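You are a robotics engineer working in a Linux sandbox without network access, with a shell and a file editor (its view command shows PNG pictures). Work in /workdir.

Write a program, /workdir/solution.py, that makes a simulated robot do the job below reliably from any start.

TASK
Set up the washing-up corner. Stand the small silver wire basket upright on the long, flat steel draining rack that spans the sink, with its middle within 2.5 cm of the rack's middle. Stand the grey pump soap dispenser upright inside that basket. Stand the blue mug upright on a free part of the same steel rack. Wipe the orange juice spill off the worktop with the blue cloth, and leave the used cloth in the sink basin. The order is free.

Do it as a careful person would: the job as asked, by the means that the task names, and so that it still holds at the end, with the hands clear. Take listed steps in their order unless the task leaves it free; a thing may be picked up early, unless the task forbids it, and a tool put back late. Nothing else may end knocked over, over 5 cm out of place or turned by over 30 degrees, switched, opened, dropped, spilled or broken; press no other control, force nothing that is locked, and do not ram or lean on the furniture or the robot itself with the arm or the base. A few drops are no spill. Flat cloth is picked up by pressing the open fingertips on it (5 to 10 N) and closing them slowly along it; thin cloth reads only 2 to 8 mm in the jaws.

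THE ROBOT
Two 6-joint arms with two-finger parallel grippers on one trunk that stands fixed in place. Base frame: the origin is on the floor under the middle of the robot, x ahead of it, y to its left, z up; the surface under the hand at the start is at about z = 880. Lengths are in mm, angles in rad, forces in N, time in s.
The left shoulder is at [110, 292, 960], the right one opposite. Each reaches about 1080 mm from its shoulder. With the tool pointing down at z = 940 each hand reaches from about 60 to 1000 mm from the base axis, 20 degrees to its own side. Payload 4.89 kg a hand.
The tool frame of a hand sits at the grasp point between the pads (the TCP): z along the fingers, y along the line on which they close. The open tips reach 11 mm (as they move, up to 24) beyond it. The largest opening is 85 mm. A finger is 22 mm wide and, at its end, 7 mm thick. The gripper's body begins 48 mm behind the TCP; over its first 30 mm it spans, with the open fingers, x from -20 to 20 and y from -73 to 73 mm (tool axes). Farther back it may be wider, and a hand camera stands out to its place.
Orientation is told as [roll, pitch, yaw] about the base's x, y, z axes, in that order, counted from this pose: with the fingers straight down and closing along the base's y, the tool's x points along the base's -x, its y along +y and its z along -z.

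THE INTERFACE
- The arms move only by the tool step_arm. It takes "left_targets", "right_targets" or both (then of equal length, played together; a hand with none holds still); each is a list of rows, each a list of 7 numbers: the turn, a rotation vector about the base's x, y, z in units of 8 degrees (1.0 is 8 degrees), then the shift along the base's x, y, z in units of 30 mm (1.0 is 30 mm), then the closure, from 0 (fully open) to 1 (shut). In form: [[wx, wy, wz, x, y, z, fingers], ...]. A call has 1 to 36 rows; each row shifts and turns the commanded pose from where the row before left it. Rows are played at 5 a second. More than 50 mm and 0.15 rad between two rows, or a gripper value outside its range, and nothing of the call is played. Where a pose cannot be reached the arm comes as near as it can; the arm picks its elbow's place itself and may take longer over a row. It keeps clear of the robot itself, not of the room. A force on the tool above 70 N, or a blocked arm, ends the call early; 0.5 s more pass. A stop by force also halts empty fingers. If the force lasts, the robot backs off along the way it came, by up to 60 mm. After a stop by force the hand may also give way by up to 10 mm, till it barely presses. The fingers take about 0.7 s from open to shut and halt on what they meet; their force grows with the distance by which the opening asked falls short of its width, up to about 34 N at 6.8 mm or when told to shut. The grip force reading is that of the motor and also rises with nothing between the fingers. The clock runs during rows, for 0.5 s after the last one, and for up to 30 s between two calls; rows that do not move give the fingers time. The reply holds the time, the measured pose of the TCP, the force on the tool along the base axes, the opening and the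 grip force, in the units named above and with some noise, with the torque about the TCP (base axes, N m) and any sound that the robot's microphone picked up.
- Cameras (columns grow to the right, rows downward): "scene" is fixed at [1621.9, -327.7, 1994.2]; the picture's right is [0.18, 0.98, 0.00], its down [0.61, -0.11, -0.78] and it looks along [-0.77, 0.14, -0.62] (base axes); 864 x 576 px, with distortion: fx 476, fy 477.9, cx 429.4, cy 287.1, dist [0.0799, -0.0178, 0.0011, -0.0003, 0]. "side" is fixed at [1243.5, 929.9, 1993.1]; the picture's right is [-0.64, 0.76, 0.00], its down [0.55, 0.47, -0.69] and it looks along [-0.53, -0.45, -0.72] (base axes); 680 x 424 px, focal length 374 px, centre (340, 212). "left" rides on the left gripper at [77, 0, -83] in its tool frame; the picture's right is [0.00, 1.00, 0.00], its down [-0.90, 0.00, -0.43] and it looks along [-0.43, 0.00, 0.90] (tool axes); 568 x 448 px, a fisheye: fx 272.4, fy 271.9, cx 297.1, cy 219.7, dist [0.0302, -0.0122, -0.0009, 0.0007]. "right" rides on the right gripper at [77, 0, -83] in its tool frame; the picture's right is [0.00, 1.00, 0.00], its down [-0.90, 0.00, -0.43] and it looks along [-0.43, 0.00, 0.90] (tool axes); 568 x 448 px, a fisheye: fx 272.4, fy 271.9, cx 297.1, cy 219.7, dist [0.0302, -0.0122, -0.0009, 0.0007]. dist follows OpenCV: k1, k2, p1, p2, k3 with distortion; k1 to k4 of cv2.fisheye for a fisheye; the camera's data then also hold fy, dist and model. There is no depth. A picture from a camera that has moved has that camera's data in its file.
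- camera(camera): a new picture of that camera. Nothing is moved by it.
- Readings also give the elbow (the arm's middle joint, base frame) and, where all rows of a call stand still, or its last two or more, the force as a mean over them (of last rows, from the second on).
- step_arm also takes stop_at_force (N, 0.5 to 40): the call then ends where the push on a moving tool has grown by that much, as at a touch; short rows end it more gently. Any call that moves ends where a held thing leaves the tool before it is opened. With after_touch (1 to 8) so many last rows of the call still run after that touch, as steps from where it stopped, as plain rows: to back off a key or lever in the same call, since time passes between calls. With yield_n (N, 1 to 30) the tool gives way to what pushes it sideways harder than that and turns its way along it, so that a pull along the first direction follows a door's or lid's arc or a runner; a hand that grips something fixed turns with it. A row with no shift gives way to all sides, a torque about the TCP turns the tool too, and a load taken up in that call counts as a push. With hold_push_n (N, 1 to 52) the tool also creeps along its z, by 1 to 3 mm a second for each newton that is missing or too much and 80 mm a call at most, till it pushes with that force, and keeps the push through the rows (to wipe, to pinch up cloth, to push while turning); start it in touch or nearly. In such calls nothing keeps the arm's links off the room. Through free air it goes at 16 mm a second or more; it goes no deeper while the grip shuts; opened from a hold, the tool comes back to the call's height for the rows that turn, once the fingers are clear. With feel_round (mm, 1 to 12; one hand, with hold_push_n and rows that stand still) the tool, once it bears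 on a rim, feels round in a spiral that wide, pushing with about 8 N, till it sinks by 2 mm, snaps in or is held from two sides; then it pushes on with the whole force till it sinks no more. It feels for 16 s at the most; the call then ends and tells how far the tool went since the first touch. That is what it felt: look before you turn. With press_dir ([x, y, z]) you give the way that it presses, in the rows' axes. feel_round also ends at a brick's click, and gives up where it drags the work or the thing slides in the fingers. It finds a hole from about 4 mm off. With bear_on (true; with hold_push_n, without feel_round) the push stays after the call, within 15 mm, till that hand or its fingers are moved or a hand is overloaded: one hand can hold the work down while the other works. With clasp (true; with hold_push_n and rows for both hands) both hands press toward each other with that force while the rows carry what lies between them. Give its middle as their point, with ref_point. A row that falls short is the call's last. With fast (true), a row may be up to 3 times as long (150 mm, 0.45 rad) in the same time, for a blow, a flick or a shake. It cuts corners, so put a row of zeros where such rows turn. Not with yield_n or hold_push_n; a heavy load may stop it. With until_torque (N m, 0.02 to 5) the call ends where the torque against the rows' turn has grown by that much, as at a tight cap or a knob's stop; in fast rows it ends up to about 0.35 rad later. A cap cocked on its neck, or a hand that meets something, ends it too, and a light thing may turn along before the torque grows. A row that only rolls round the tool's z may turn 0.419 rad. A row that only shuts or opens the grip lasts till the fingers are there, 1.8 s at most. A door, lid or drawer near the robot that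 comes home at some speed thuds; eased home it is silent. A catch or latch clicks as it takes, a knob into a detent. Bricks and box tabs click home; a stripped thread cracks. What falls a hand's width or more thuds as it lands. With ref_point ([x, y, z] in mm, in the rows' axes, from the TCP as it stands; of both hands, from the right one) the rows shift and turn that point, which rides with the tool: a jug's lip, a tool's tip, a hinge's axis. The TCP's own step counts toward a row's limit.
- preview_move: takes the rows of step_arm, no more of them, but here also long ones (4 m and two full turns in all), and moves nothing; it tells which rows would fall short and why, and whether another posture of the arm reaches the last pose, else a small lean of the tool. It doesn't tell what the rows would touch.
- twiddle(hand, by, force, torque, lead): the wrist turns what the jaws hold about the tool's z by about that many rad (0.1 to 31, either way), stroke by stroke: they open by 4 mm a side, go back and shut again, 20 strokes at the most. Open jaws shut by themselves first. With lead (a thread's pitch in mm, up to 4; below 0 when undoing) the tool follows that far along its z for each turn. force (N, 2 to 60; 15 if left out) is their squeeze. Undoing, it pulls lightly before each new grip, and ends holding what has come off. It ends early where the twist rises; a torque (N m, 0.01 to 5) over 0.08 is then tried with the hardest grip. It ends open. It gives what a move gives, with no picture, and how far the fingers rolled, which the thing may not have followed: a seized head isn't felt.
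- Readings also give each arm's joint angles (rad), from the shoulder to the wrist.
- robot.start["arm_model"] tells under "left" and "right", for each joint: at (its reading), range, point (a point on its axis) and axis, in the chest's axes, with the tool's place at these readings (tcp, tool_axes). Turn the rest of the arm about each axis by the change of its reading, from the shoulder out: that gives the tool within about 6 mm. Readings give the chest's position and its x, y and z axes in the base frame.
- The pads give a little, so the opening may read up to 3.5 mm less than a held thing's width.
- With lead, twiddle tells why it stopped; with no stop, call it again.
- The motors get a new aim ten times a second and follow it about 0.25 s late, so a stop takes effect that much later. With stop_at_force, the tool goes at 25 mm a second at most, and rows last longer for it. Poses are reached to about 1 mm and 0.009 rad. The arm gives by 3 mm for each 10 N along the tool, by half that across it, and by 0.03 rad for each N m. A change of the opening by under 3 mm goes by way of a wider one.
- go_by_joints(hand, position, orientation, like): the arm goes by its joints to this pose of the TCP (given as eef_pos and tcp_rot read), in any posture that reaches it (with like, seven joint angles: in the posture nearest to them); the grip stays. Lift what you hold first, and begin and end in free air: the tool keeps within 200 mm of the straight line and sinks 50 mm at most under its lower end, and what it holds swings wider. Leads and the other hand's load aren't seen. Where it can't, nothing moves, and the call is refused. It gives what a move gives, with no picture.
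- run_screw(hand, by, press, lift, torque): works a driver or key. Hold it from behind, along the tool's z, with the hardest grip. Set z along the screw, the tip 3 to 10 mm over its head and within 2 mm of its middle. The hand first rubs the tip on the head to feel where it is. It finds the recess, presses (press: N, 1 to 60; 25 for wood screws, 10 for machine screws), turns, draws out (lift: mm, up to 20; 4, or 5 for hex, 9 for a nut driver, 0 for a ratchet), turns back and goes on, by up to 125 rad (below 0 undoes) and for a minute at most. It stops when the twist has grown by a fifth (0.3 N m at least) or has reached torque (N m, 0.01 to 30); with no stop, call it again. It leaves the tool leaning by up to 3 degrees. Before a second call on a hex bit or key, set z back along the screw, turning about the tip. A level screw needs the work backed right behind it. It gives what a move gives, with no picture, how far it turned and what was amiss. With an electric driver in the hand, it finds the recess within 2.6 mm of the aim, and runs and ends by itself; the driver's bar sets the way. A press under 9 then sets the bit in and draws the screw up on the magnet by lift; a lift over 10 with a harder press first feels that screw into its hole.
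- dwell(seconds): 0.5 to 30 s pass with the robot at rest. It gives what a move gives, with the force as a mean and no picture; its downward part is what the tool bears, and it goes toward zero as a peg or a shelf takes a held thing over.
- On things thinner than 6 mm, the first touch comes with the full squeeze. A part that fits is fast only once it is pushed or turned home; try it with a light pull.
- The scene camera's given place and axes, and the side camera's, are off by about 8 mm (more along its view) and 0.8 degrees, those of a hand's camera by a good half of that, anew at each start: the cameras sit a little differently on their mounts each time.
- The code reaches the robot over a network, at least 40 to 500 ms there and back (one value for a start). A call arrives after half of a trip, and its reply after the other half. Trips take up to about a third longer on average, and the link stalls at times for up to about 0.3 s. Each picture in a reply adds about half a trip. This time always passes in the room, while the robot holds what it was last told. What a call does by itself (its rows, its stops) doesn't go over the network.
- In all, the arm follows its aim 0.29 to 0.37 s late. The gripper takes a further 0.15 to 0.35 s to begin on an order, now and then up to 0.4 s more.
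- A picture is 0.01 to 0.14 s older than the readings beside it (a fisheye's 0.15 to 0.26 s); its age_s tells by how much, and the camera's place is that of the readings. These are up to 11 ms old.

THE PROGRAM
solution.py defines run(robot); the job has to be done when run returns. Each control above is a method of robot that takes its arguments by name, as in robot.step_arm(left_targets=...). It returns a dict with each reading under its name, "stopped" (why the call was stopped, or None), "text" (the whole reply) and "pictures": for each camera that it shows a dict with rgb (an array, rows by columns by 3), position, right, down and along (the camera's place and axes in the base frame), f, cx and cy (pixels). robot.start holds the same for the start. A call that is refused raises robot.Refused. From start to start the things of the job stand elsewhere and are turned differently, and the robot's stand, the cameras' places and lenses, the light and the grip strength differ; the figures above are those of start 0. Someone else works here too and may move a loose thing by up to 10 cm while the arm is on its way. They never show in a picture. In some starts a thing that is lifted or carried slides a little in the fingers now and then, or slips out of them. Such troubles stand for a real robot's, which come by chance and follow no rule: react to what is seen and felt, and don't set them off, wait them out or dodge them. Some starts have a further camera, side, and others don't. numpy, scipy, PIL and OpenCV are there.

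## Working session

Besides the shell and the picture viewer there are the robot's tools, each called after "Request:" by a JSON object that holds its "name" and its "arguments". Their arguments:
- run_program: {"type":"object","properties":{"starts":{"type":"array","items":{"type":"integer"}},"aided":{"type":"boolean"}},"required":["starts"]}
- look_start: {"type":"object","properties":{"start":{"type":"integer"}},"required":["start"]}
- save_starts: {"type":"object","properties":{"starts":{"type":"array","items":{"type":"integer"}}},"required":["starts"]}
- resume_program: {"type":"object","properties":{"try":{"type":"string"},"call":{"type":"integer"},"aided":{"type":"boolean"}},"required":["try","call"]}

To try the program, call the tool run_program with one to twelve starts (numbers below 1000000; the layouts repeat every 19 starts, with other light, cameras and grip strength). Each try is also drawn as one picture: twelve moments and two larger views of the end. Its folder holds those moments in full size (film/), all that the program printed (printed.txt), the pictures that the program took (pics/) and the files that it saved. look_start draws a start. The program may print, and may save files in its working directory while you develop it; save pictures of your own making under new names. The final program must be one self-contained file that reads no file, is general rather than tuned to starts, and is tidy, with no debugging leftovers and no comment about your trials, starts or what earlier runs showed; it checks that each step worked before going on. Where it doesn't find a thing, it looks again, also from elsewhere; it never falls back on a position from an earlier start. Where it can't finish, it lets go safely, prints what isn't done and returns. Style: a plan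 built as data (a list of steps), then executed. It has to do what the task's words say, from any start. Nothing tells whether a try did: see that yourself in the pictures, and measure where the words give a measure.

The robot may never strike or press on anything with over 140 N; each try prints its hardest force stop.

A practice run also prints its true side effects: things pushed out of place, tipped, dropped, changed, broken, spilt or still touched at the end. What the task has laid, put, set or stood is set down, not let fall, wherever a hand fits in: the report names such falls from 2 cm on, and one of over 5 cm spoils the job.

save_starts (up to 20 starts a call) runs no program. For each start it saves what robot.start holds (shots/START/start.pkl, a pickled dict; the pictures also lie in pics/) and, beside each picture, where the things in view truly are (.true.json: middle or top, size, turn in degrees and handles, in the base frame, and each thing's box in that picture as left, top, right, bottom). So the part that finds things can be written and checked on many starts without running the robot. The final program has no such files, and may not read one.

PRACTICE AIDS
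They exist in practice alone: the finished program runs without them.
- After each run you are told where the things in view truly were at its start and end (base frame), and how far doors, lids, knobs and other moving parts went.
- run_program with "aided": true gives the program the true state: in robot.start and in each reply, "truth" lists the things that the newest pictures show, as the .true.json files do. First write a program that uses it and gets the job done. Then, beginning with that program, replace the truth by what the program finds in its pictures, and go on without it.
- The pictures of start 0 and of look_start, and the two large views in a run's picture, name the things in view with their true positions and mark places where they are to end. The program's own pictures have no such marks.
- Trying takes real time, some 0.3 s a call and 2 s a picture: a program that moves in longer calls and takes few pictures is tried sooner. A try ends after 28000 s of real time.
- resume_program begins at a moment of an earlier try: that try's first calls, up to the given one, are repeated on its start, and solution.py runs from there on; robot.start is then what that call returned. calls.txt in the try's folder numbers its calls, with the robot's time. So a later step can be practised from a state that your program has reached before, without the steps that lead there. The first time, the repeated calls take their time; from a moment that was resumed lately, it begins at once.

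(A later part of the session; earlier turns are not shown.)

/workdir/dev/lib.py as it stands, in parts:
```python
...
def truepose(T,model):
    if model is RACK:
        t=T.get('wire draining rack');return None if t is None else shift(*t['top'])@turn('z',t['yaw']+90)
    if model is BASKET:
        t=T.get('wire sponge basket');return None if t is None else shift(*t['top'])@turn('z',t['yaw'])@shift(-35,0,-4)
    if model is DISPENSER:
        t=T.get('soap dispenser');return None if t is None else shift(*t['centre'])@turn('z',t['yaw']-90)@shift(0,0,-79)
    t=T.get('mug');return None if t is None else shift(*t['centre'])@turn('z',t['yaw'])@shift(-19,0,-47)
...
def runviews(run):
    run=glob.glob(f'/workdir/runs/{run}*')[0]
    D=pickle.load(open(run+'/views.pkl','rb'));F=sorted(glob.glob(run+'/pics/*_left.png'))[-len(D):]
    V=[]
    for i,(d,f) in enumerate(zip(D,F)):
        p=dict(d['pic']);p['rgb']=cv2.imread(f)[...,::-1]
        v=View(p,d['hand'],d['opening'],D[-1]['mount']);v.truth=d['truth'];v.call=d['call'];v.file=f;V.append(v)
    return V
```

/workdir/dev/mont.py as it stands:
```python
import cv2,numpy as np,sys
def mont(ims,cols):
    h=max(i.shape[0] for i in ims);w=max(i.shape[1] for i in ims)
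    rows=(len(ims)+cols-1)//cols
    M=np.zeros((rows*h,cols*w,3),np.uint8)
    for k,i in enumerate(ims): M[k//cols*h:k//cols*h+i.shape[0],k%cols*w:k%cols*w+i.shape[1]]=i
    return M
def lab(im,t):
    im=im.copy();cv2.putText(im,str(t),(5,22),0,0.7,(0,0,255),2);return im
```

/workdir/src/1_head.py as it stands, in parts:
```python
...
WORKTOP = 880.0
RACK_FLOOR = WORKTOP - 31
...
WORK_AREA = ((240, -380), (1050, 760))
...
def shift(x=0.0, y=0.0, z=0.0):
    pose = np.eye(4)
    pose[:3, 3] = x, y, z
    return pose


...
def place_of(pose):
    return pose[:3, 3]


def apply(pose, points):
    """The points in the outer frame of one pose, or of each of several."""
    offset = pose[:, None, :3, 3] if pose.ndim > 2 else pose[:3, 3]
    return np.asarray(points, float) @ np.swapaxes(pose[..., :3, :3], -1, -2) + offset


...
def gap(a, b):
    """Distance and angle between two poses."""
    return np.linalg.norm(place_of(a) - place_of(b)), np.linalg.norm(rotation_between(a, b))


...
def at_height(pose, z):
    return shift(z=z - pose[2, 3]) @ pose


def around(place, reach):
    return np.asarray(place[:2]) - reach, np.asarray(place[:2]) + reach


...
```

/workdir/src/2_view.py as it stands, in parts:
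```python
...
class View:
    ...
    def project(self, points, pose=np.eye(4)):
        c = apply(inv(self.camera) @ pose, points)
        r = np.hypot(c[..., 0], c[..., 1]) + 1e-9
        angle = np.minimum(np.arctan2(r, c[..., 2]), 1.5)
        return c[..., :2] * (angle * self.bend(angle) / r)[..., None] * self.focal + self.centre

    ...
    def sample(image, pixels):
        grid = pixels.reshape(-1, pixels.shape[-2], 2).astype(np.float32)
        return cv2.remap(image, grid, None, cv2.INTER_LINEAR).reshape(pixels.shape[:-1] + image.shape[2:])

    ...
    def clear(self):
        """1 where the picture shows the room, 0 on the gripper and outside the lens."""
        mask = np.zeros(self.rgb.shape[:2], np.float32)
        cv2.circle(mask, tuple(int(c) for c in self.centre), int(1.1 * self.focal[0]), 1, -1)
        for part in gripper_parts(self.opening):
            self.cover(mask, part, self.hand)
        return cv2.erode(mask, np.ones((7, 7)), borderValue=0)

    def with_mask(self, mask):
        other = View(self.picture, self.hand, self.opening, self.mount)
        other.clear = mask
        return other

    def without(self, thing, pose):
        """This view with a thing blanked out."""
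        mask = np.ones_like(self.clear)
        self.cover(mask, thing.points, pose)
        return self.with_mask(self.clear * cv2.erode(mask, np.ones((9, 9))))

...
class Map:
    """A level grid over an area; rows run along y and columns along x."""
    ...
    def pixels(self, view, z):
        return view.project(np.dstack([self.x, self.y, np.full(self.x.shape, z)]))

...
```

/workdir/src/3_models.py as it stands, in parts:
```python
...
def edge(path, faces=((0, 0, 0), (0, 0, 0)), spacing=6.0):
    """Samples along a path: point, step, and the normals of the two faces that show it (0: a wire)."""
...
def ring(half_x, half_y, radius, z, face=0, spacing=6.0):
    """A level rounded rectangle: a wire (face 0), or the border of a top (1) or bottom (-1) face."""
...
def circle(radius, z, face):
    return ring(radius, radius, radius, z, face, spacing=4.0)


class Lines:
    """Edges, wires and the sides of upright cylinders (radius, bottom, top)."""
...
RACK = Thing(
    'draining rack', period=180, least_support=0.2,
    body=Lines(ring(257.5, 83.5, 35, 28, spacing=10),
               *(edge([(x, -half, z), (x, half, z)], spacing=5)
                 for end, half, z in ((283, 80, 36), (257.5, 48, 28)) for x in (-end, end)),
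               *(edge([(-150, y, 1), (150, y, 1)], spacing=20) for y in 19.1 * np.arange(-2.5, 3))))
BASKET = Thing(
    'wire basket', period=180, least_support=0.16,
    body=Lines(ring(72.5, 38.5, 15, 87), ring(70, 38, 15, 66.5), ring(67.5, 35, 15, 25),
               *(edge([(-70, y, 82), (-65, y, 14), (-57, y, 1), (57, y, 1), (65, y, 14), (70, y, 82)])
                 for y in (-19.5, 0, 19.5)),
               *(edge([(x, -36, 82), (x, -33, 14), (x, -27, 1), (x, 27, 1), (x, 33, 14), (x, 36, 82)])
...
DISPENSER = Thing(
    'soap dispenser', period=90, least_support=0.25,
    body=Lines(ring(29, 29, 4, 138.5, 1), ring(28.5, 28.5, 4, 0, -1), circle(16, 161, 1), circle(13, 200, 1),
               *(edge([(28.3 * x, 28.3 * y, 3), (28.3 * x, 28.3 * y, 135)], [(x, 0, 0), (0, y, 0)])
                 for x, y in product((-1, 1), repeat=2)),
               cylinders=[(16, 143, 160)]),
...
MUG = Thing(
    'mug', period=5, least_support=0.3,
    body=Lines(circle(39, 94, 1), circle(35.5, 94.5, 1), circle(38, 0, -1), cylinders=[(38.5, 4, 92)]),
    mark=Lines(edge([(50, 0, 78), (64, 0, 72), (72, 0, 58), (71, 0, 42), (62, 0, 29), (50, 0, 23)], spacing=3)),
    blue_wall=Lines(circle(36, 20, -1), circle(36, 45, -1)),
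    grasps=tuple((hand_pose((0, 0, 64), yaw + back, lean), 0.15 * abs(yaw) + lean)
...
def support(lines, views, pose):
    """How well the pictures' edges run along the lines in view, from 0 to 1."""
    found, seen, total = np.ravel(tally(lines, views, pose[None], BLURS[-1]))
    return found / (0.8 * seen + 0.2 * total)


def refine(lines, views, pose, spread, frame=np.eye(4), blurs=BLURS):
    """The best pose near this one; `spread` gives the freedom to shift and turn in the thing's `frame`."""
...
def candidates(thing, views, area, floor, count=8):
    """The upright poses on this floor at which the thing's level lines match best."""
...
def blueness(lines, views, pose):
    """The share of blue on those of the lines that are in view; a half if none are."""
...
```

```bash
cd /workdir; echo 16; awk -F'[][ ]' '$2>=108 && $2<=160' runs/008_start16/log.txt | grep -v "orient" | cut -c1-260; echo 1;  awk -F'[][ ]' '$2>=76 && $2<=150' runs/008_start1/log.txt | grep -v "orient\|  fit\|TEXT" | cut -c1-160; cat > dev/a1.py <<'E'
from lib import *
A=runviews('008_start16');B=runviews('008_start13');C=runviews('008_start18')
ims=[lab(v.rgb[...,::-1].copy(),n) for v,n in ((A[23],'16/23'),(A[24],'16/24'),(A[27],'16/27'),(B[25],'13/25'),(C[22],'18/22'),(C[23],'18/23'))]
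cv2.imwrite('/workdir/v/a.png',mont(ims,3))
E
cd dev && python a1.py
```

```text
16
[117 v24 t181 r411]   fit mug 2 [883.5 400.9 880. ] y-85 t0.0 ERR [ 1.1 -2.1  0. ] 3 0.60
[118 v24 t181 r412] grasp mug [883.5 400.9 944. ] y-85 t180.0 clear 64
[119 v24 t183 r413]   grip 85.0 84.8
[120 v24 t185 r416]    TEXT ['left hand out of reach, approached as far as the arm can: row 6 (row 6: joint 3 at its end (1 is at the shoulder); short by 17.0 mm and 0.07 rad)'] [836.8, 444.3, 1208.8] [-0.2, -0.4, 0.0]
[121 v24 t187 r418]    TEXT ['stops so far: 1, the hardest at 70 N', 'stopped in row 6 (left hand): the force on the tool passed its limit at 70 N (the readings are from after th [874.8, 410.2, 1045.9] [-0.2, -0.6, 0.7]
[121 v24 t187 r418] SETBACK pick stopped in row 6 (left hand): the force on the tool passed its limit at 70 N (the readings are from after the stop); the commanded pose is now the measured one
[122 v24 t188 r421]    TEXT ['left hand out of reach, approached as far as the arm can: row 3 (row 3: joint 3 at its end (1 is at the shoulder); short by 19.0 mm and 0.0 rad)', ' [875.5, 411.2, 1135.3] [-0.2, 0.5, -0.6]
[122 v24 t188 r421] pick
[123 v24 t189 r423]    TEXT ['left hand out of reach, approached as far as the arm can: row 1 (row 1: joint 3 at its end (1 is at the shoulder); short by 24.0 mm and 0.0 rad)', ' [872.9, 411.4, 1139.1] [0.1, -0.3, 0.5]
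[127 v24 t190 r425]    TEXT ['left hand out of reach, approached as far as the arm can: row 1 (row 1: joint 3 at its end (1 is at the shoulder); short by 23.0 mm and 0.0 rad)', ' [871.9, 410.8, 1142.4] [0.0, 0.5, 0.2]
[128 v24 t194 r430]    TEXT ['stops so far: 1, the hardest at 70 N'] [738.9, 397.6, 1236.5] [-0.4, -0.1, -0.9]
[129 v24 t195 r431]    TEXT ['stops so far: 1, the hardest at 70 N'] [739.7, 399.8, 1237.2] [0.7, 0.0, 0.4]
[133 v25 t197 r438]    TEXT ['stops so far: 1, the hardest at 70 N'] [748.3, 534.8, 1246.7] [-0.2, -0.8, 0.0]
[134 v25 t198 r442]    TEXT ['stops so far: 1, the hardest at 70 N'] [748.3, 533.4, 1247.0] [-0.1, 0.3, 0.2]
[135 v26 t198 r445]   fit mug 2 [822.9 368.7 880. ] y-0 t0.0 ERR [-0.1 -2.3  0. ] 87 0.56
[136 v26 t198 r446] grasp mug [822.9 368.7 944. ] y-85 t180.0 clear 45
[137 v26 t200 r447]    TEXT ['stops so far: 1, the hardest at 70 N'] [748.4, 533.4, 1246.9] [-0.5, 0.1, -0.8]
[137 v26 t200 r447]   grip 85.0 84.8
[138 v26 t203 r451]    TEXT ['stops so far: 1, the hardest at 70 N'] [821.8, 369.1, 1189.1] [-0.1, 0.4, 0.6]
[139 v26 t204 r453]    TEXT ['stops so far: 1, the hardest at 70 N'] [823.6, 368.1, 1013.4] [0.6, 0.4, -0.9]
[140 v26 t206 r455]    TEXT ['stops so far: 1, the hardest at 70 N'] [822.9, 368.8, 1014.7] [0.2, 0.0, 0.7]
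[141 v27 t206 r457]   fit mug 1 None 
[141 v27 t206 r457] SETBACK confirm the mug is no longer where it was
[142 v27 t208 r460]    TEXT ['stops so far: 1, the hardest at 70 N'] [822.6, 367.6, 1192.0] [-0.5, -1.3, 0.3]
[142 v27 t208 r460] pick
[145 v27 t211 r466]    TEXT ['stops so far: 1, the hardest at 70 N'] [790.2, 369.8, 1214.4] [0.0, -0.2, -1.1]
[146 v27 t212 r468]    TEXT ['stops so far: 1, the hardest at 70 N'] [789.9, 366.7, 1214.6] [-0.5, 0.0, 0.2]
[149 v28 t216 r476]    TEXT ['stops so far: 1, the hardest at 70 N'] [786.5, 464.5, 1228.3] [0.6, -0.3, -0.6]
[150 v28 t217 r477]    TEXT ['stops so far: 1, the hardest at 70 N'] [787.3, 465.0, 1229.1] [-0.2, -0.7, -1.2]
[151 v29 t217 r483]   fit mug 2 [823.3 368.6 880. ] y-85 t0.0 ERR [ 0.3 -2.3  0. ] 2 0.52
[152 v29 t217 r484] grasp mug [823.3 368.6 944. ] y-85 t180.0 clear 45
[153 v29 t218 r485]    TEXT ['stops so far: 1, the hardest at 70 N'] [787.3, 465.0, 1229.1] [-0.1, 0.1, -0.1]
[153 v29 t218 r485]   grip 85.0 84.8
[154 v29 t220 r487]    TEXT ['stops so far: 1, the hardest at 70 N'] [823.6, 367.6, 1191.9] [-0.1, 0.5, 0.0]
[155 v29 t222 r492]    TEXT ['stops so far: 1, the hardest at 70 N'] [822.5, 370.2, 1013.8] [-0.5, 0.2, -0.5]
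[156 v29 t223 r493]    TEXT ['stops so far: 1, the hardest at 70 N'] [823.7, 368.6, 1013.9] [0.5, -0.3, 0.2]
[157 v30 t223 r496]   fit mug 1 None 
[157 v30 t223 r496] SETBACK confirm the mug is no longer where it was
[158 v30 t225 r499]    TEXT ['stops so far: 1, the hardest at 70 N'] [821.3, 367.2, 1189.2] [-0.6, 1.1, 0.7]
[158 v30 t225 r499] pick
[159 v30 t226 r500]    TEXT ['stops so far: 1, the hardest at 70 N'] [821.3, 367.0, 1189.8] [-0.6, -0.2, -0.3]
1
[80 v17 t135 r320]   grip 0 58.1
[82 v18 t138 r329]   hand soap dispenser [371.   18.6 930.1] y179 t0.9 ERR [ 0.  -2.4 -0.9] 0 0.52 [30.4  1. ] w 58.1
[82 v18 t138 r329] SETBACK pick the soap dispenser has slipped in the fingers
[82 v18 t138 r329] put_back
[83 v18 t140 r335] load 2.77
[83 v18 t140 r335] stand_where_it_hangs
[85 v19 t145 r352]   hand soap dispenser [370.9  21.  879.1] y179 t0.8 ERR [ 0.9  1.  -0.9] 0 0.52 [3.  1.7] w 58.1
[85 v19 t145 r352] release
[86 v19 t147 r354]   grip 85.0 85.0
[88 v19 t150 r359] pick
[98 v21 t162 r386] grasp soap dispenser [369.9  30.3 997. ] y-91 t135.0 clear 118
[99 v21 t164 r388]   grip 85.0 85.0
[110 v23 t181 r419]   grip 0 58.4
[112 v24 t183 r426]   hand soap dispenser [371.   20.3 928.2] y179 t0.2 ERR [0.  0.3 1.2] -0 0.52 [31.7  0.2] w 58.4
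[112 v24 t183 r426] SETBACK pick the soap dispenser has slipped in the fingers
[112 v24 t183 r426] put_back
[113 v24 t186 r430] load 2.66
[113 v24 t186 r430] stand_where_it_hangs
[115 v25 t190 r443]   hand soap dispenser [370.5  21.7 879. ] y179 t0.9 ERR [ 0.5  0.7 -1. ] 0 0.52 [2.5 0.9] w 58.4
[115 v25 t190 r443] release
[116 v25 t192 r446]   grip 85.0 84.8
[118 v25 t195 r451] pick
[126 v27 t205 r474] grasp soap dispenser [371.   31.3 997. ] y-91 t135.0 clear 118
[127 v27 t207 r475]   grip 85.0 84.8
[135 v29 t221 r505]   grip 0 58.3
[137 v30 t223 r512]   hand soap dispenser [371.5  19.3 959.7] y179 t1.0 ERR [ 0.5 -1.7  0.7] 0 0.62 [1.  1.1] w 58.3
[137 v30 t223 r512] place
[138 v30 t223 r513] route ['[ 588.1  415.4 1076.5] y1 t136.1', '[ 698.1  545.4 1076.5] y1 t136.1']
[140 v31 t228 r529]   hand soap dispenser [595.5 416.8 961. ] y-89 t0.8 ERR [-0.5 -0.2  2. ] 1 0.57 [0.8 0.9] w 58.3
[142 v32 t231 r539]   hand soap dispenser [707.7 547.8 959.1] y-90 t0.3 ERR [ 1.7 -0.2  0.1] 0 0.56 [1.5 0.5] w 58.3
[147 v32 t242 r560] lower True dz 3.4 [1.0, 0.3, -2.5]
[147 v32 t242 r560] release
[148 v32 t243 r564]   grip 85.0 84.5
```

View /workdir/v/a.png

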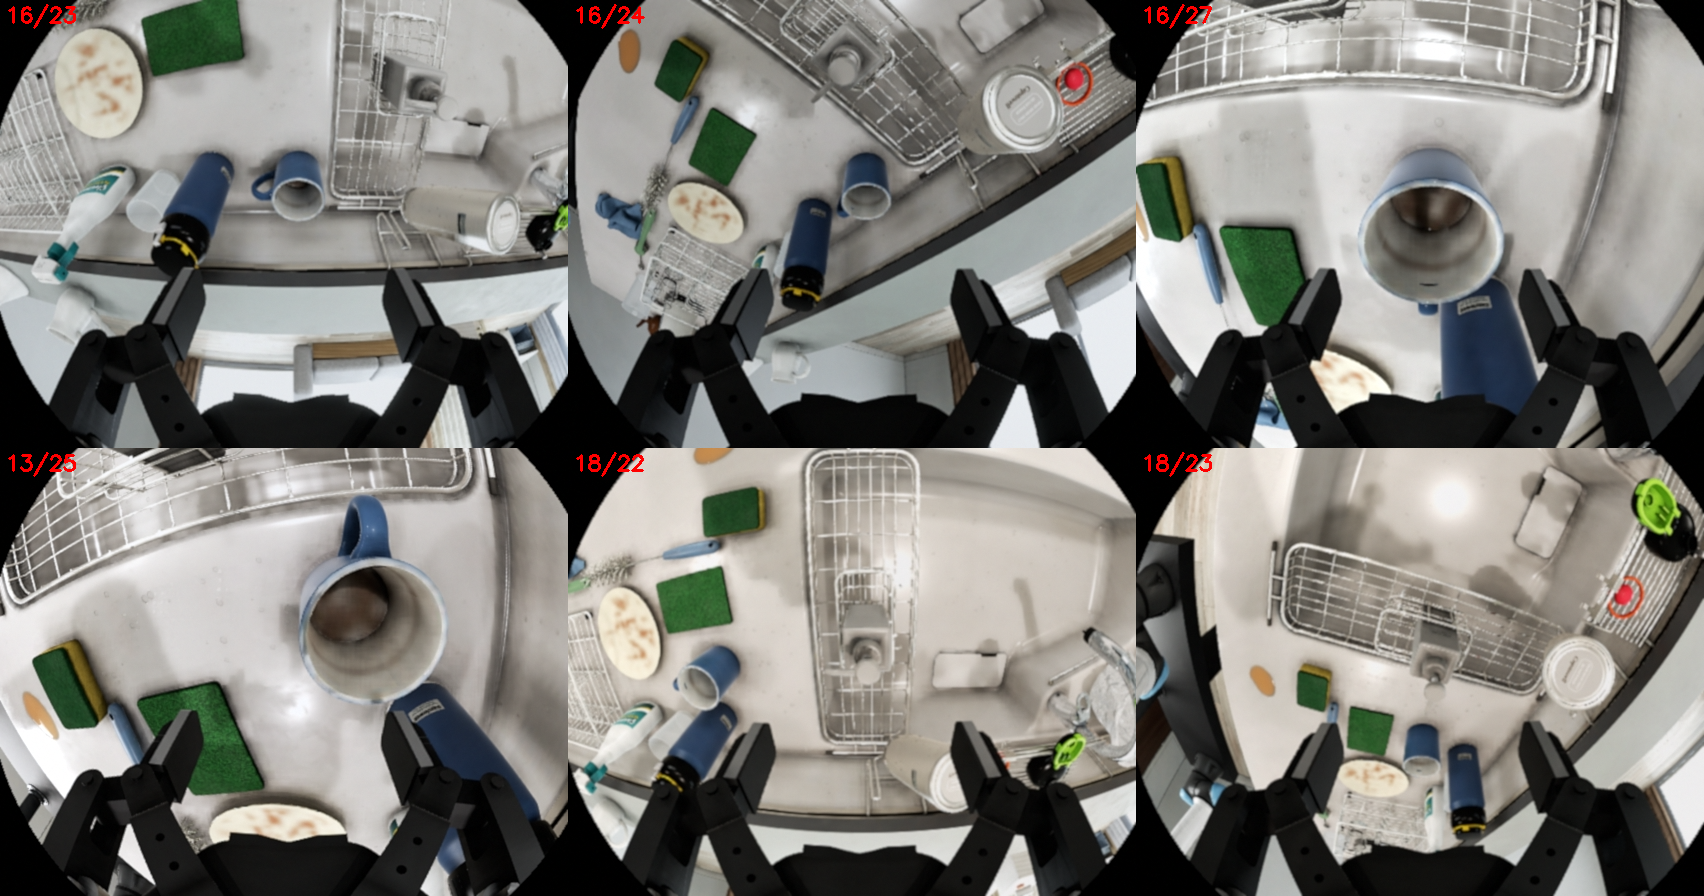

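```bash
cd /workdir; ls runs/008_start16/film; sed -n 118,123p runs/008_start16/calls.txt; cat > dev/a2.py <<'E'
from lib import *
A=runviews('008_start16');B=runviews('008_start13');C=runviews('008_start18')
for v in (A[27],B[25]):
    p=truepose(v.truth,MUG);p=refine(MUG.body,[v],p,(4,4,0,0,0,0));print(support(MUG.body,[v],p),blueness(MUG.blue_wall,[v],p))
V=C[22:24];p=truepose(V[1].truth,DISPENSER)
for z in (849,855):
    q=refine(DISPENSER.body,V,at_height(p,z),(4,4,0,0,0,4));print(z,support(DISPENSER.body,V,q))
# draw candidate edges of the raised counter
ims=[]
for v in (A[23],A[24],A[26],A[27],A[1],A[2]):
    im=v.rgb[...,::-1].copy()
    for x,z,c in ((945,1120,(0,0,255)),(945,1080,(0,255,0)),(985,1120,(255,0,0))):
        for q in v.project([(x,y,z) for y in range(-200,900,25)]): cv2.circle(im,tuple(q.astype(int).tolist()),1,c,-1)
    ims.append(im)
cv2.imwrite('/workdir/v/a.png',mont(ims,3))
E
cd dev && python a2.py
```

```text
00_0s.png
01_20s.png
02_55s.png
03_73s.png
04_96s.png
05_119s.png
06_157s.png
07_187s.png
08_220s.png
09_262s.png
10_310s.png
11_355s.png
118 181.7 s preview_move
119 182.6 s step_arm
120 184.8 s step_arm
121 186.6 s step_arm
122 187.9 s step_arm
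123 188.8 s step_arm
0.5060394431856935 0.31915686
0.4410860006585014 0.29344386
849 0.2414958894837727
855 0.2834099461514959
```

View /workdir/v/a.png

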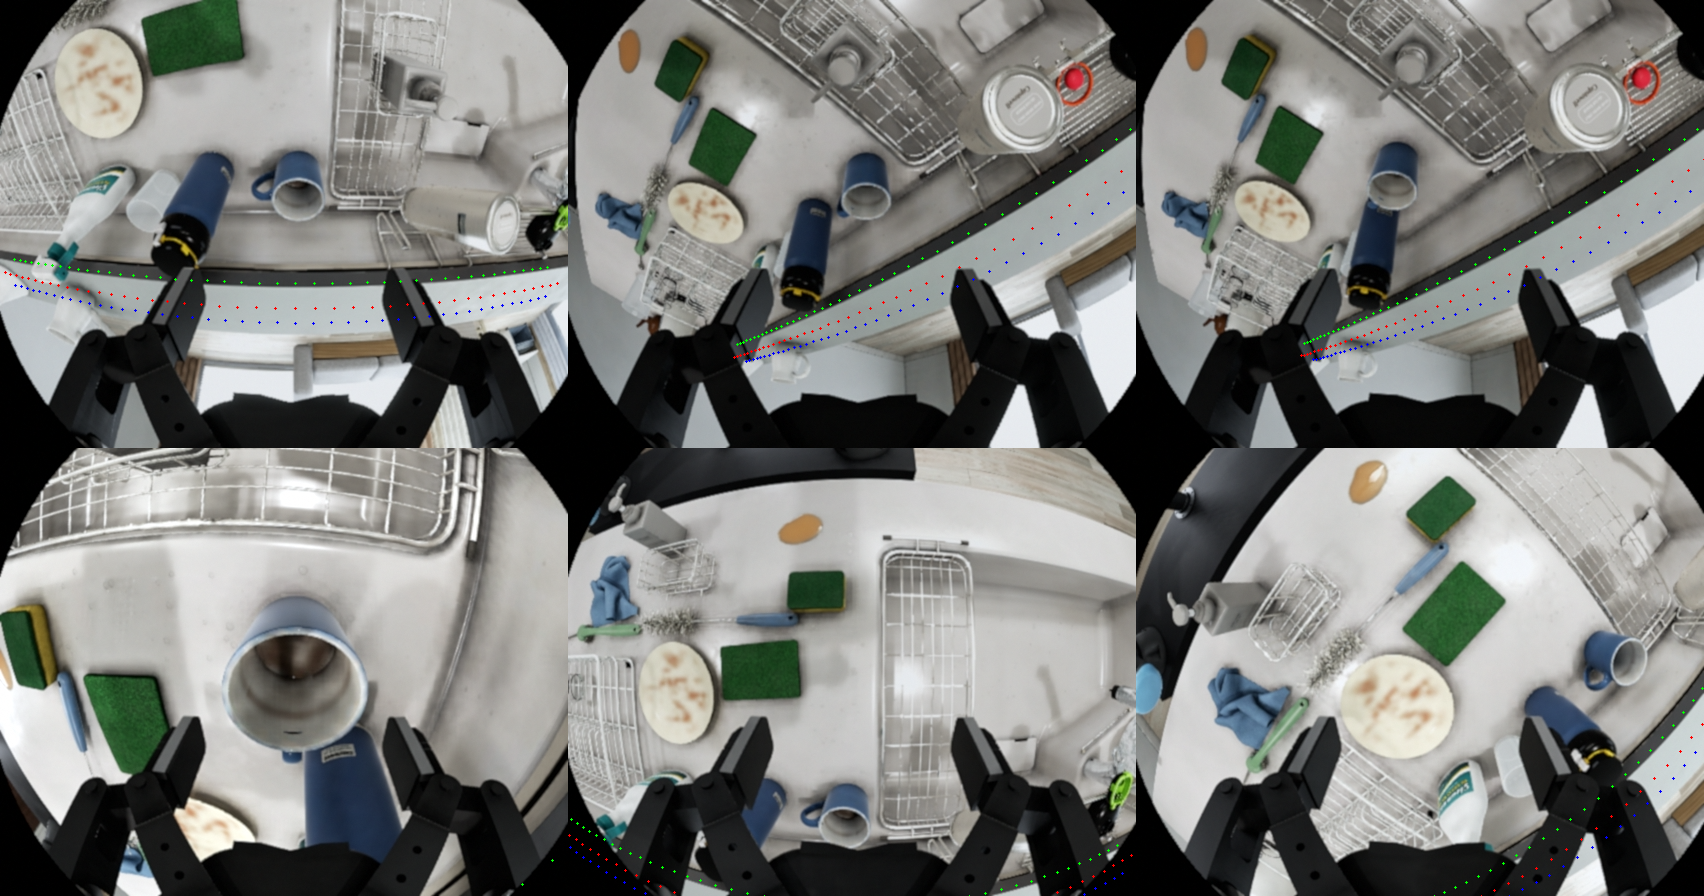

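```bash
cd /workdir; cat > dev/a3.py <<'E'
from lib import *
V=[]
for r,ii in (('008_start16',(23,24,2,28,29)),('008_start8',(23,24,2)),('008_start11',(23,24,2)),('008_start0',(23,24))):
    A=runviews(r);V+=[A[i] for i in ii]
xs=np.arange(900,1010,2);zs=np.arange(1020,1140,2)
S=np.zeros((len(zs),len(xs)))
for v in V:
    g=cv2.GaussianBlur(v.rgb.mean(2).astype(np.float32),(0,0),.8)
    for i,z in enumerate(zs):
        for j,x in enumerate(xs):
            P=np.array([(x,y,z) for y in range(280,560,20)],float)
            a=v.project(P+(2,0,2));b=v.project(P-(2,0,2));w=v.sample(v.clear,a)
            S[i,j]+=((v.sample(g,a)-v.sample(g,b))*w).sum()
for f in (np.argmax,np.argmin):
    i,j=np.unravel_index(f(S),S.shape);print(xs[j],zs[i],S[i,j])
E
cd dev; python a3.py; cd ..; grep -h "survey done" runs/00[78]*/log.txt | cut -c1-100; grep -h "grasp mug" runs/00[78]*/log.txt | cut -c1-100
```

```text
950 1082 16266.595886230469
962 1040 -12560.04086303711
[22 v5 t36 r99] survey done; tall 108 [ 861.2  229.8 1120. ] mount [ 76.7   3.4 -79.9]
[21 v5 t32 r90] survey done; tall 90 [ 856.3  231.3 1120. ] mount [ 73.1  -1.4 -85.3]
[22 v5 t35 r95] survey done; tall 18 [ 955.7  272.3 1120. ] mount [ 76.1  -1.1 -87.6]
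[140 v32 t255 r517] survey done; tall 0  mount [ 76.1  -1.1 -87.6]
[23 v5 t34 r117] survey done; tall 104 [ 858.8  232.3 1120. ] mount [ 77.9   1.4 -81.1]
[21 v5 t28 r84] survey done; tall 92 [ 850.8  225.3 1120. ] mount [ 75.5  -1.6 -82.1]
[22 v5 t32 r103] survey done; tall 102 [ 865.4  233.6 1120. ] mount [ 82.5   4.4 -94. ]
[23 v5 t30 r113] survey done; tall 90 [ 850.4  224.3 1120. ] mount [ 74.5  -5.  -86.3]
[23 v5 t32 r101] survey done; tall 93 [ 862.4  233.  1120. ] mount [ 76.2   2.1 -87.3]
[22 v5 t29 r94] survey done; tall 88 [ 866.9  239.5 1120. ] mount [ 79.5   1.7 -85.6]
[23 v5 t30 r106] survey done; tall 64 [ 996.2  273.2 1120. ] mount [ 81.3   2.4 -86.8]
[128 v29 t198 r462] survey done; tall 0  mount [ 81.3   2.4 -86.8]
[147 v35 t222 r520] survey done; tall 95 [ 988.   253.2 1120. ] mount [ 81.3   2.4 -86.8]
[166 v41 t251 r584] survey done; tall 50 [1003.9  277.7 1120. ] mount [ 81.3   2.4 -86.8]
[185 v47 t280 r651] survey done; tall 0  mount [ 81.3   2.4 -86.8]
[203 v53 t304 r713] survey done; tall 96 [ 990.5  254.9 1120. ] mount [ 81.3   2.4 -86.8]
[22 v5 t29 r105] survey done; tall 80 [ 863.2  182.9 1120. ] mount [ 76.1   0.2 -78.2]
[23 v5 t37 r106] survey done; tall 96 [ 865.3  181.9 1120. ] mount [ 75.6   2.1 -82.3]
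[22 v5 t29 r115] survey done; tall 90 [ 850.4  224.1 1120. ] mount [ 76.6   2.  -82.2]
[22 v5 t29 r113] survey done; tall 90 [ 848.9  225.3 1120. ] mount [ 81.7  -3.9 -79. ]
[22 v5 t38 r108] survey done; tall 88 [ 857.5  231.5 1120. ] mount [ 78.    3.3 -83. ]
[181 v38 t339 r685] grasp mug [769.6 319.2 944. ] y-85 t180.0 clear 34
[134 v30 t238 r503] grasp mug [790.3 392.9 944. ] y15 t180.0 clear 55
[158 v35 t274 r569] grasp mug [859.7 351.3 944. ] y-112 t165.0 clear 29
[170 v36 t286 r577] grasp mug [952.  374.5 944. ] y-0 t165.0 clear 111
[116 v24 t205 r470] grasp mug [766.5 227.1 944. ] y49 t180.0 clear 39
[170 v36 t266 r613] grasp mug [769.7 319.3 944. ] y-73 t180.0 clear 41
[118 v24 t206 r481] grasp mug [764.6 249.9 944. ] y-32 t180.0 clear 37
[116 v24 t185 r445] grasp mug [808.4 381.  944. ] y5 t180.0 clear 40
[113 v24 t192 r455] grasp mug [765.5 350.7 944. ] y-100 t180.0 clear 47
[129 v27 t212 r497] grasp mug [813.5 375.3 944. ] y-100 t180.0 clear 54
[118 v24 t181 r412] grasp mug [883.5 400.9 944. ] y-85 t180.0 clear 64
[136 v26 t198 r446] grasp mug [822.9 368.7 944. ] y-85 t180.0 clear 45
[152 v29 t217 r484] grasp mug [823.3 368.6 944. ] y-85 t180.0 clear 45
[169 v32 t235 r522] grasp mug [823.9 368.2 944. ] y-85 t180.0 clear 44
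[186 v35 t254 r561] grasp mug [823.  368.9 944. ] y-85 t180.0 clear 45
[214 v55 t317 r739] grasp mug [865.7 283.3 944. ] y-56 t180.0 clear 36
[112 v24 t176 r422] grasp mug [769.5 269.9 944. ] y-78 t180.0 clear 40
[117 v24 t216 r487] grasp mug [701.5 326.7 944. ] y-5 t180.0 clear 54
[118 v24 t185 r447] grasp mug [769.5 319.8 944. ] y-73 t180.0 clear 42
[114 v24 t180 r432] grasp mug [769.6 319.5 944. ] y-73 t180.0 clear 41
[117 v24 t227 r472] grasp mug [858.7 365.9 944. ] y-38 t180.0 clear 29
```

```bash
cd /workdir; cat > dev/cases.py <<'E'
from lib import *
import re
NAMES={t.name:t for t in (RACK,BASKET,DISPENSER,MUG)}
def cases(pattern):
    """(run, thing, views, truth pose, kind)"""
    for run in sorted(glob.glob('/workdir/runs/'+pattern)):
        name=os.path.basename(run)
        if not os.path.exists(run+'/views.pkl'): continue
        V=runviews(name+'/');out=[];nsur=0
        for l in open(run+'/log.txt'):
            m=re.match(r'\[\d+ v(\d+) .*?\]   fit (.*?) (\d) ',l)
            if not m: continue
            i,th,n=int(m[1]),NAMES[m[2]],int(m[3]);views=V[i-n+1:i+1]
            T=views[-1].truth;p=truepose(T,th)
            if p is None or (n==6 and i>11): continue
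            onrack=p[2,3]<870 and th is not RACK
            d=truepose(T,DISPENSER);filled=th is BASKET and d is not None and d[2,3]<870
            out.append((f'{name[:3]}/{name[9:]}/{i}',th,views,p,f'{th.name[-9:]} n{n}'+' rack'*bool(onrack)+' filled'*bool(filled)+' held'*bool(views[0].opening<80 and views[0].opening>45)))
        yield name,out
E
sed -i "s#run=glob.glob(f'/workdir/runs/{run}\*')\[0\]#run=(glob.glob(f'/workdir/runs/{run}') or glob.glob(f'/workdir/runs/{run}*'))[0]#" dev/lib.py
cat > dev/a4.py <<'E'
from cases import *
from collections import defaultdict
R=defaultdict(list);rng=np.random.default_rng(0)
for name,C in cases(sys.argv[1]):
    for tag,th,views,p,kind in C:
        if 'held' in kind:
            d=truepose(views[0].truth,DISPENSER);views=[views[0].without(DISPENSER,d)]
        spin=0 if th is MUG else 4 if th is not RACK else 1
        fit=lambda q:refine(th.body,views,q,(4,4,0,0,0,spin))
        t=fit(p);st=support(th.body,views,t)
        area=WORK_AREA if len(views)==6 else around(place_of(p),140)
        fl=[(support(th.body,views,q),q) for f in ((WORKTOP,RACK_FLOOR) if th is not RACK else (RACK_FLOOR,)) for c in candidates(th,views,area,f,6) for q in [fit(c)] if gap(q,p)[0]>15 and (th is RACK or (f==WORKTOP)!=(abs(q[0,3]-truepose(views[-1].truth,RACK)[0,3])<245 and abs(q[1,3]-truepose(views[-1].truth,RACK)[1,3])<75))]
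        sf=max([s for s,q in fl]+[0])
        ab=[support(th.body,views,q) for a,r in zip(rng.uniform(0,6.3,6),rng.uniform(40,100,6)) for q in [fit(shift(r*np.cos(a),r*np.sin(a))@p)]]
        bt=blueness(MUG.blue_wall,views,t) if th is MUG else 0
        bf=max([blueness(MUG.blue_wall,views,q) for s,q in fl if s>.22]+[0]) if th is MUG else 0
        R[kind].append((st,sf,max(ab),st/max(sf,1e-3),np.linalg.norm((place_of(t)-place_of(p))[:2]),bt,bf))
np.set_printoptions(precision=2)
for k in sorted(R):
    a=np.array(R[k]);print(f'{k:28s} n={len(a):2d} true {a[:,0].min():.2f}/{np.median(a[:,0]):.2f} false {np.median(a[:,1]):.2f}/{a[:,1].max():.2f} absent {np.median(a[:,2]):.2f}/{a[:,2].max():.2f} ratio {a[:,3].min():.2f}/{np.median(a[:,3]):.2f} err {np.median(a[:,4]):.1f}/{a[:,4].max():.1f}'+(f' blue {a[:,5].min():.2f} false {a[:,6].max():.2f}' if 'mug' in k else ''))
E
cd dev; time python a4.py '00[78]_*'
```

```text
Traceback (most recent call last):
  File "/workdir/dev/a4.py", line 12, in <module>
    fl=[(support(th.body,views,q),q) for f in ((WORKTOP,RACK_FLOOR) if th is not RACK else (RACK_FLOOR,)) for c in candidates(th,views,area,f,6) for q in [fit(c)] if gap(q,p)[0]>15 and (th is RACK or (f==WORKTOP)!=(abs(q[0,3]-truepose(views[-1].truth,RACK)[0,3])<245 and abs(q[1,3]-truepose(views[-1].truth,RACK)[1,3])<75))]
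                                                                                                                                                                                                                                           ^^^^^^^^^^^^^^^
AttributeError: 'View' object has no attribute 'truth'

real	0m50.123s
user	0m49.814s
sys	0m0.760s
```

```bash
cd /workdir/dev; sed -i 's/    for tag,th,views,p,kind in C:/    for tag,th,views,p,kind in C:\n        rack=truepose(views[-1].truth,RACK)/; s/truepose(views\[-1\].truth,RACK)\[/rack[/g' a4.py; time python a4.py '00[78]_*'
```

```text
Still running in the background as job /tmp/bash_jobs.1000/9c500d6f369e (pid 3083).
```

```bash
cat /tmp/bash_jobs.1000/9c500d6f369e/stdout /tmp/bash_jobs.1000/9c500d6f369e/stderr
```

```text
dispenser n1                 n=34 true 0.44/0.48 false 0.25/0.29 absent 0.24/0.29 ratio 1.62/1.95 err 1.1/2.8
dispenser n2                 n=33 true 0.28/0.41 false 0.13/0.24 absent 0.12/0.21 ratio 1.39/3.12 err 0.4/2.9
dispenser n2 rack            n=17 true 0.28/0.31 false 0.14/0.15 absent 0.12/0.14 ratio 1.98/2.28 err 0.7/1.0
dispenser n6                 n=15 true 0.34/0.38 false 0.20/0.22 absent 0.09/0.12 ratio 1.52/2.02 err 0.5/1.0
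mug n1                       n=20 true 0.44/0.48 false 0.27/0.52 absent 0.16/0.22 ratio 0.89/1.81 err 1.1/1.8 blue 0.29 false 0.99
mug n2                       n=21 true 0.49/0.54 false 0.30/0.36 absent 0.13/0.20 ratio 1.53/1.86 err 1.7/2.9 blue 0.57 false 0.90
mug n2 rack                  n=14 true 0.52/0.55 false 0.24/0.26 absent 0.19/0.25 ratio 2.04/2.32 err 1.3/2.0 blue 0.82 false 0.01
mug n6                       n=15 true 0.43/0.50 false 0.26/0.29 absent 0.13/0.30 ratio 1.58/1.94 err 1.6/2.5 blue 0.76 false 0.96
ning rack n1                 n= 4 true 0.19/0.32 false 0.30/0.38 absent 0.20/0.37 ratio 0.82/1.04 err 5.8/6.6
ning rack n1 held            n= 3 true 0.27/0.28 false 0.24/0.24 absent 0.19/0.21 ratio 1.12/1.19 err 4.5/5.4
ning rack n2                 n=37 true 0.28/0.43 false 0.36/0.43 absent 0.29/0.41 ratio 1.10/1.18 err 1.1/6.9
ning rack n6                 n=15 true 0.21/0.28 false 0.22/0.30 absent 0.23/0.30 ratio 1.09/1.19 err 0.7/4.8
re basket n1                 n=16 true 0.32/0.38 false 0.24/0.31 absent 0.16/0.23 ratio 1.53/1.66 err 0.4/2.4
re basket n1 rack held       n=15 true 0.16/0.20 false 0.09/0.19 absent 0.08/0.13 ratio 1.28/2.14 err 1.6/3.6
re basket n2                 n=16 true 0.17/0.23 false 0.14/0.17 absent 0.12/0.14 ratio 1.22/1.75 err 1.3/2.1
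re basket n2 rack            n=18 true 0.22/0.28 false 0.24/0.26 absent 0.14/0.20 ratio 0.91/1.18 err 2.2/3.3
re basket n2 rack filled     n=17 true 0.19/0.22 false 0.21/0.23 absent 0.12/0.15 ratio 0.86/1.06 err 1.3/2.3
re basket n6                 n=15 true 0.18/0.23 false 0.15/0.19 absent 0.11/0.15 ratio 1.13/1.59 err 1.0/3.4

real	11m2.010s
user	11m3.607s
sys	0m2.049s
```

```bash
cd /workdir/dev; cat > a5.py <<'E'
from lib import *
A=runviews('007_start2');V=[A[6],A[7],A[1],A[0]]
R=truepose(A[7].truth,RACK)
g=Map(((687-300,545-110),(687+300,545+110)),0.5)
ims=[]
for v,z in ((A[6],850),(A[7],850),(A[6],877)):
    im=v.sample(v.rgb,g.pixels(v,z))[...,::-1].copy()
    for x in range(-280,281,20): cv2.line(im,((x+300)*2,0),((x+300)*2,8 if x%100 else 20),(0,0,255),1)
    ims.append(im)
cv2.imwrite('/workdir/v/a.png',mont(ims,1))
B=[runviews(r) for r in ('007_start2','007_start3')]
for z in (848,850,852,854):
    prof=0
    for b in B:
        R=truepose(b[7].truth,RACK)
        for v in (b[6],b[7],b[1]):
            xs=np.arange(-260,260,.5);P=apply(R,np.array([[(x,y,z-849) for x in xs] for y in (-38,-19,0,19,38)]).reshape(-1,3)).reshape(5,-1,3)
            I=v.sample(v.rgb.mean(2).astype(np.float32),v.project(P)).mean(0);prof=prof+(I-ndimage.gaussian_filter1d(I,8))*v.sample(v.clear,v.project(P)).min(0)
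    pk=[i for i in range(len(xs)) if prof[i]==prof[max(0,i-20):i+20].max() and prof[i]>20]
    print(z,round(float(np.std(prof)),1),xs[pk])
E
python a5.py
```

```text
848 35.1 [-260.  -241.  -198.5 -185.  -129.5  -73.5  -15.5   40.5   96.5  153.5  209.5  259.5]
850 37.0 [-260.  -240.  -198.5 -184.5 -129.5  -73.   -16.    40.    96.   152.5  208.   259.5]
852 38.7 [-260.  -239.  -198.  -183.5 -129.   -73.   -16.    39.5   95.5  152.   207.   259.5]
854 39.2 [-258.5 -238.  -198.  -183.  -128.5  -73.   -16.5   39.5   95.   151.   205.5  258. ]
```

View /workdir/v/a.png

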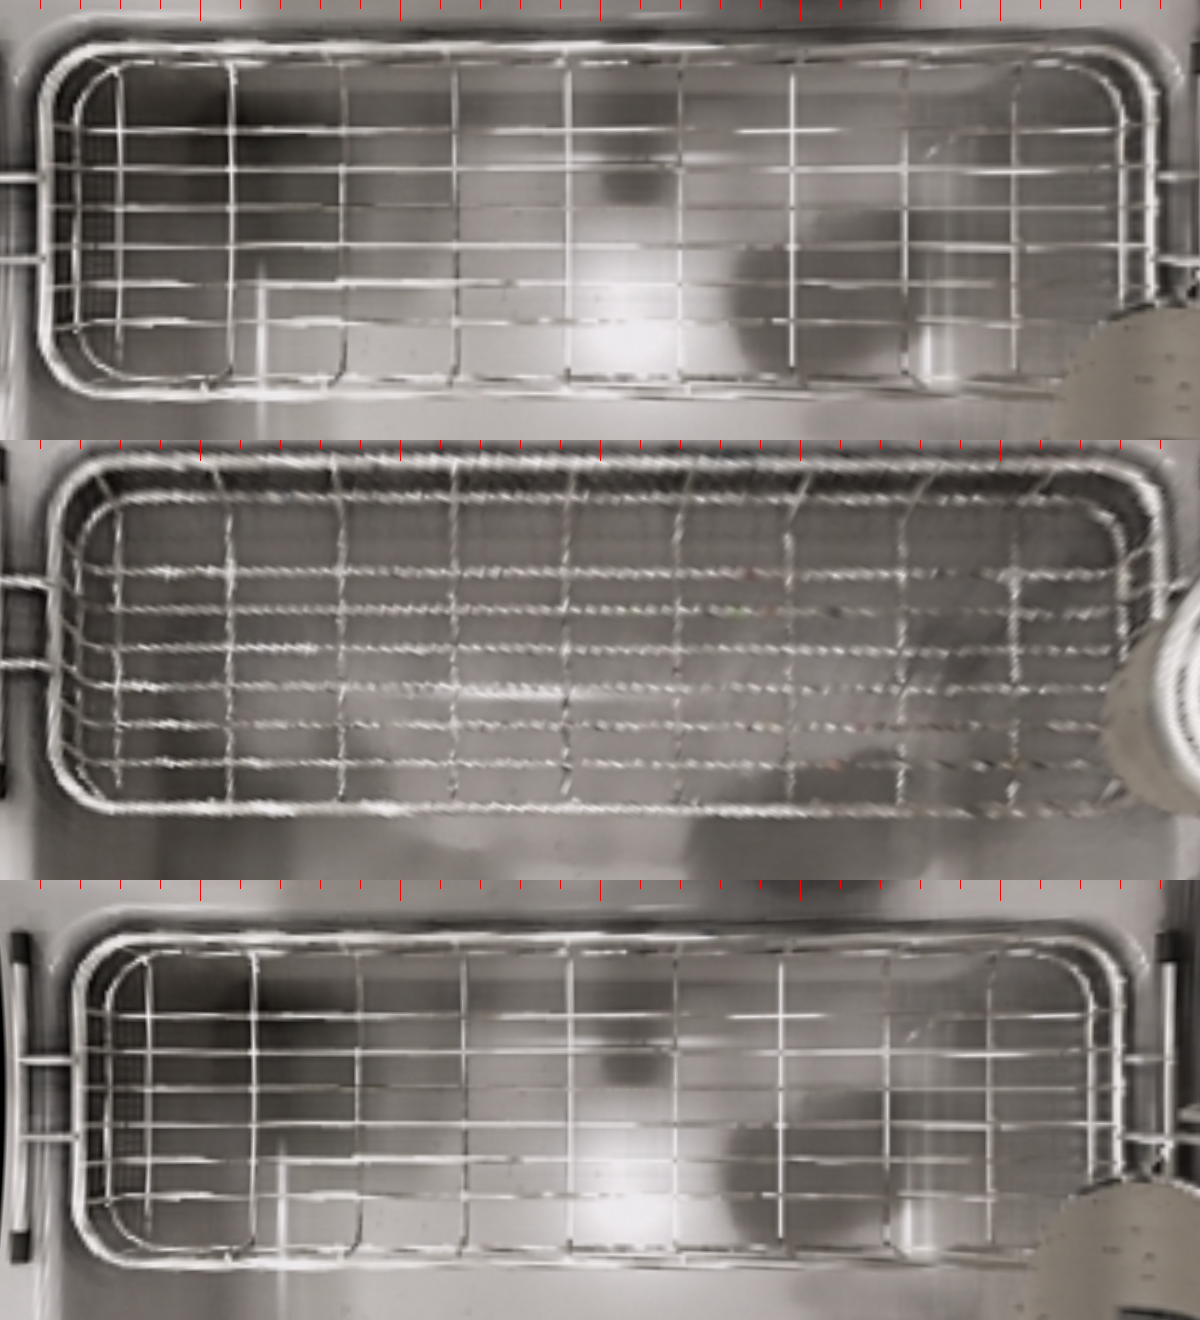

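```bash
cd /workdir/dev; cat > a6.py <<'E'
from cases import *
from collections import defaultdict
from multiprocessing import Pool
cv2.setNumThreads(1)
WIRES=Lines(ring(257.5,83.5,35,28,spacing=10),ring(253,79,33,8,spacing=10),
  *(edge([(-250,y,1),(250,y,1)],spacing=20) for y in 19.1*np.arange(-2.5,3)),
  *(edge([(x,-78,3),(x,78,3)],spacing=20) for x in 55.7*np.arange(-4,5)-16))
def masked(v,pose,k):
    m=v.clear.copy();P,S=WIRES.samples[:,0],WIRES.samples[:,1]
    seg=np.stack([v.project(P-S/2,pose),v.project(P+S/2,pose)],1)
    line=np.zeros(m.shape,np.uint8);cv2.polylines(line,list(np.round(seg*8).astype(np.int32)),False,255,1,cv2.LINE_AA,3)
    w=np.clip(cv2.GaussianBlur(line.astype(np.float32)/255,(0,0),k)*k*2.5*1.6,0,1)
    return v.with_mask(m*(1-w))
def job(run):
    R=[];rng=np.random.default_rng(0)
    for name,C in cases(run):
      rack=None
      for tag,th,views0,p,kind in C:
        if th is RACK and rack is None: rack=refine(RACK.body,views0,p,(4,4,0,0,0,1))
        if not('basket' in kind and 'rack' in kind): continue
        d=truepose(views0[-1].truth,DISPENSER)
        if 'held' in kind: views0=[views0[0].without(DISPENSER,d)]
        for k in KS:
            views=[masked(v,rack,k) for v in views0] if k else views0
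            fit=lambda q:refine(th.body,views,q,(4,4,0,0,0,4))
            t=fit(p);st=support(th.body,views,t)
            fl=[support(th.body,views,q) for c in candidates(th,views,around(place_of(p),140),RACK_FLOOR,6) for q in [fit(c)] if gap(q,p)[0]>12]
            sf=max(fl+[0.001])
            R.append((f'{kind} k{k}',(st,sf,st/sf,np.linalg.norm((place_of(t)-place_of(p))[:2]))))
    return R
KS=eval(sys.argv[2])
R=defaultdict(list)
for r in Pool(2).map(job,[os.path.basename(r) for r in sorted(glob.glob('/workdir/runs/'+sys.argv[1]))]):
    for k,x in r:R[k].append(x)
for k in sorted(R):
    a=np.array(R[k]);print(f'{k:32s} n={len(a):2d} true {a[:,0].min():.2f}/{np.median(a[:,0]):.2f} false {np.median(a[:,1]):.2f}/{a[:,1].max():.2f} ratio {a[:,2].min():.2f}/{np.median(a[:,2]):.2f} err {np.median(a[:,3]):.1f}/{a[:,3].max():.1f}')
E
export OMP_NUM_THREADS=1 OPENBLAS_NUM_THREADS=1; time python a6.py '00[78]_*' '(0,1.0,1.5)'
```

```text
re basket n1 rack held k0        n=15 true 0.16/0.20 false 0.09/0.19 ratio 1.28/2.03 err 1.6/3.6
re basket n1 rack held k1.0      n=15 true 0.16/0.20 false 0.09/0.12 ratio 1.88/2.16 err 1.5/4.1
re basket n1 rack held k1.5      n=15 true 0.15/0.20 false 0.08/0.12 ratio 1.77/2.53 err 1.4/4.1
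re basket n2 rack filled k0      n=17 true 0.19/0.22 false 0.21/0.23 ratio 0.86/1.06 err 1.3/2.3
re basket n2 rack filled k1.0    n=17 true 0.15/0.18 false 0.19/0.21 ratio 0.80/0.99 err 1.3/3.3
re basket n2 rack filled k1.5    n=17 true 0.12/0.16 false 0.18/0.21 ratio 0.73/0.87 err 2.1/12.7
re basket n2 rack k0             n=18 true 0.22/0.28 false 0.24/0.26 ratio 0.91/1.18 err 2.2/3.3
re basket n2 rack k1.0           n=18 true 0.20/0.26 false 0.19/0.21 ratio 0.97/1.34 err 1.8/2.8
re basket n2 rack k1.5           n=18 true 0.18/0.23 false 0.17/0.19 ratio 1.04/1.28 err 1.8/2.9
real	1m19.005s
user	2m27.684s
sys	0m8.605s
```

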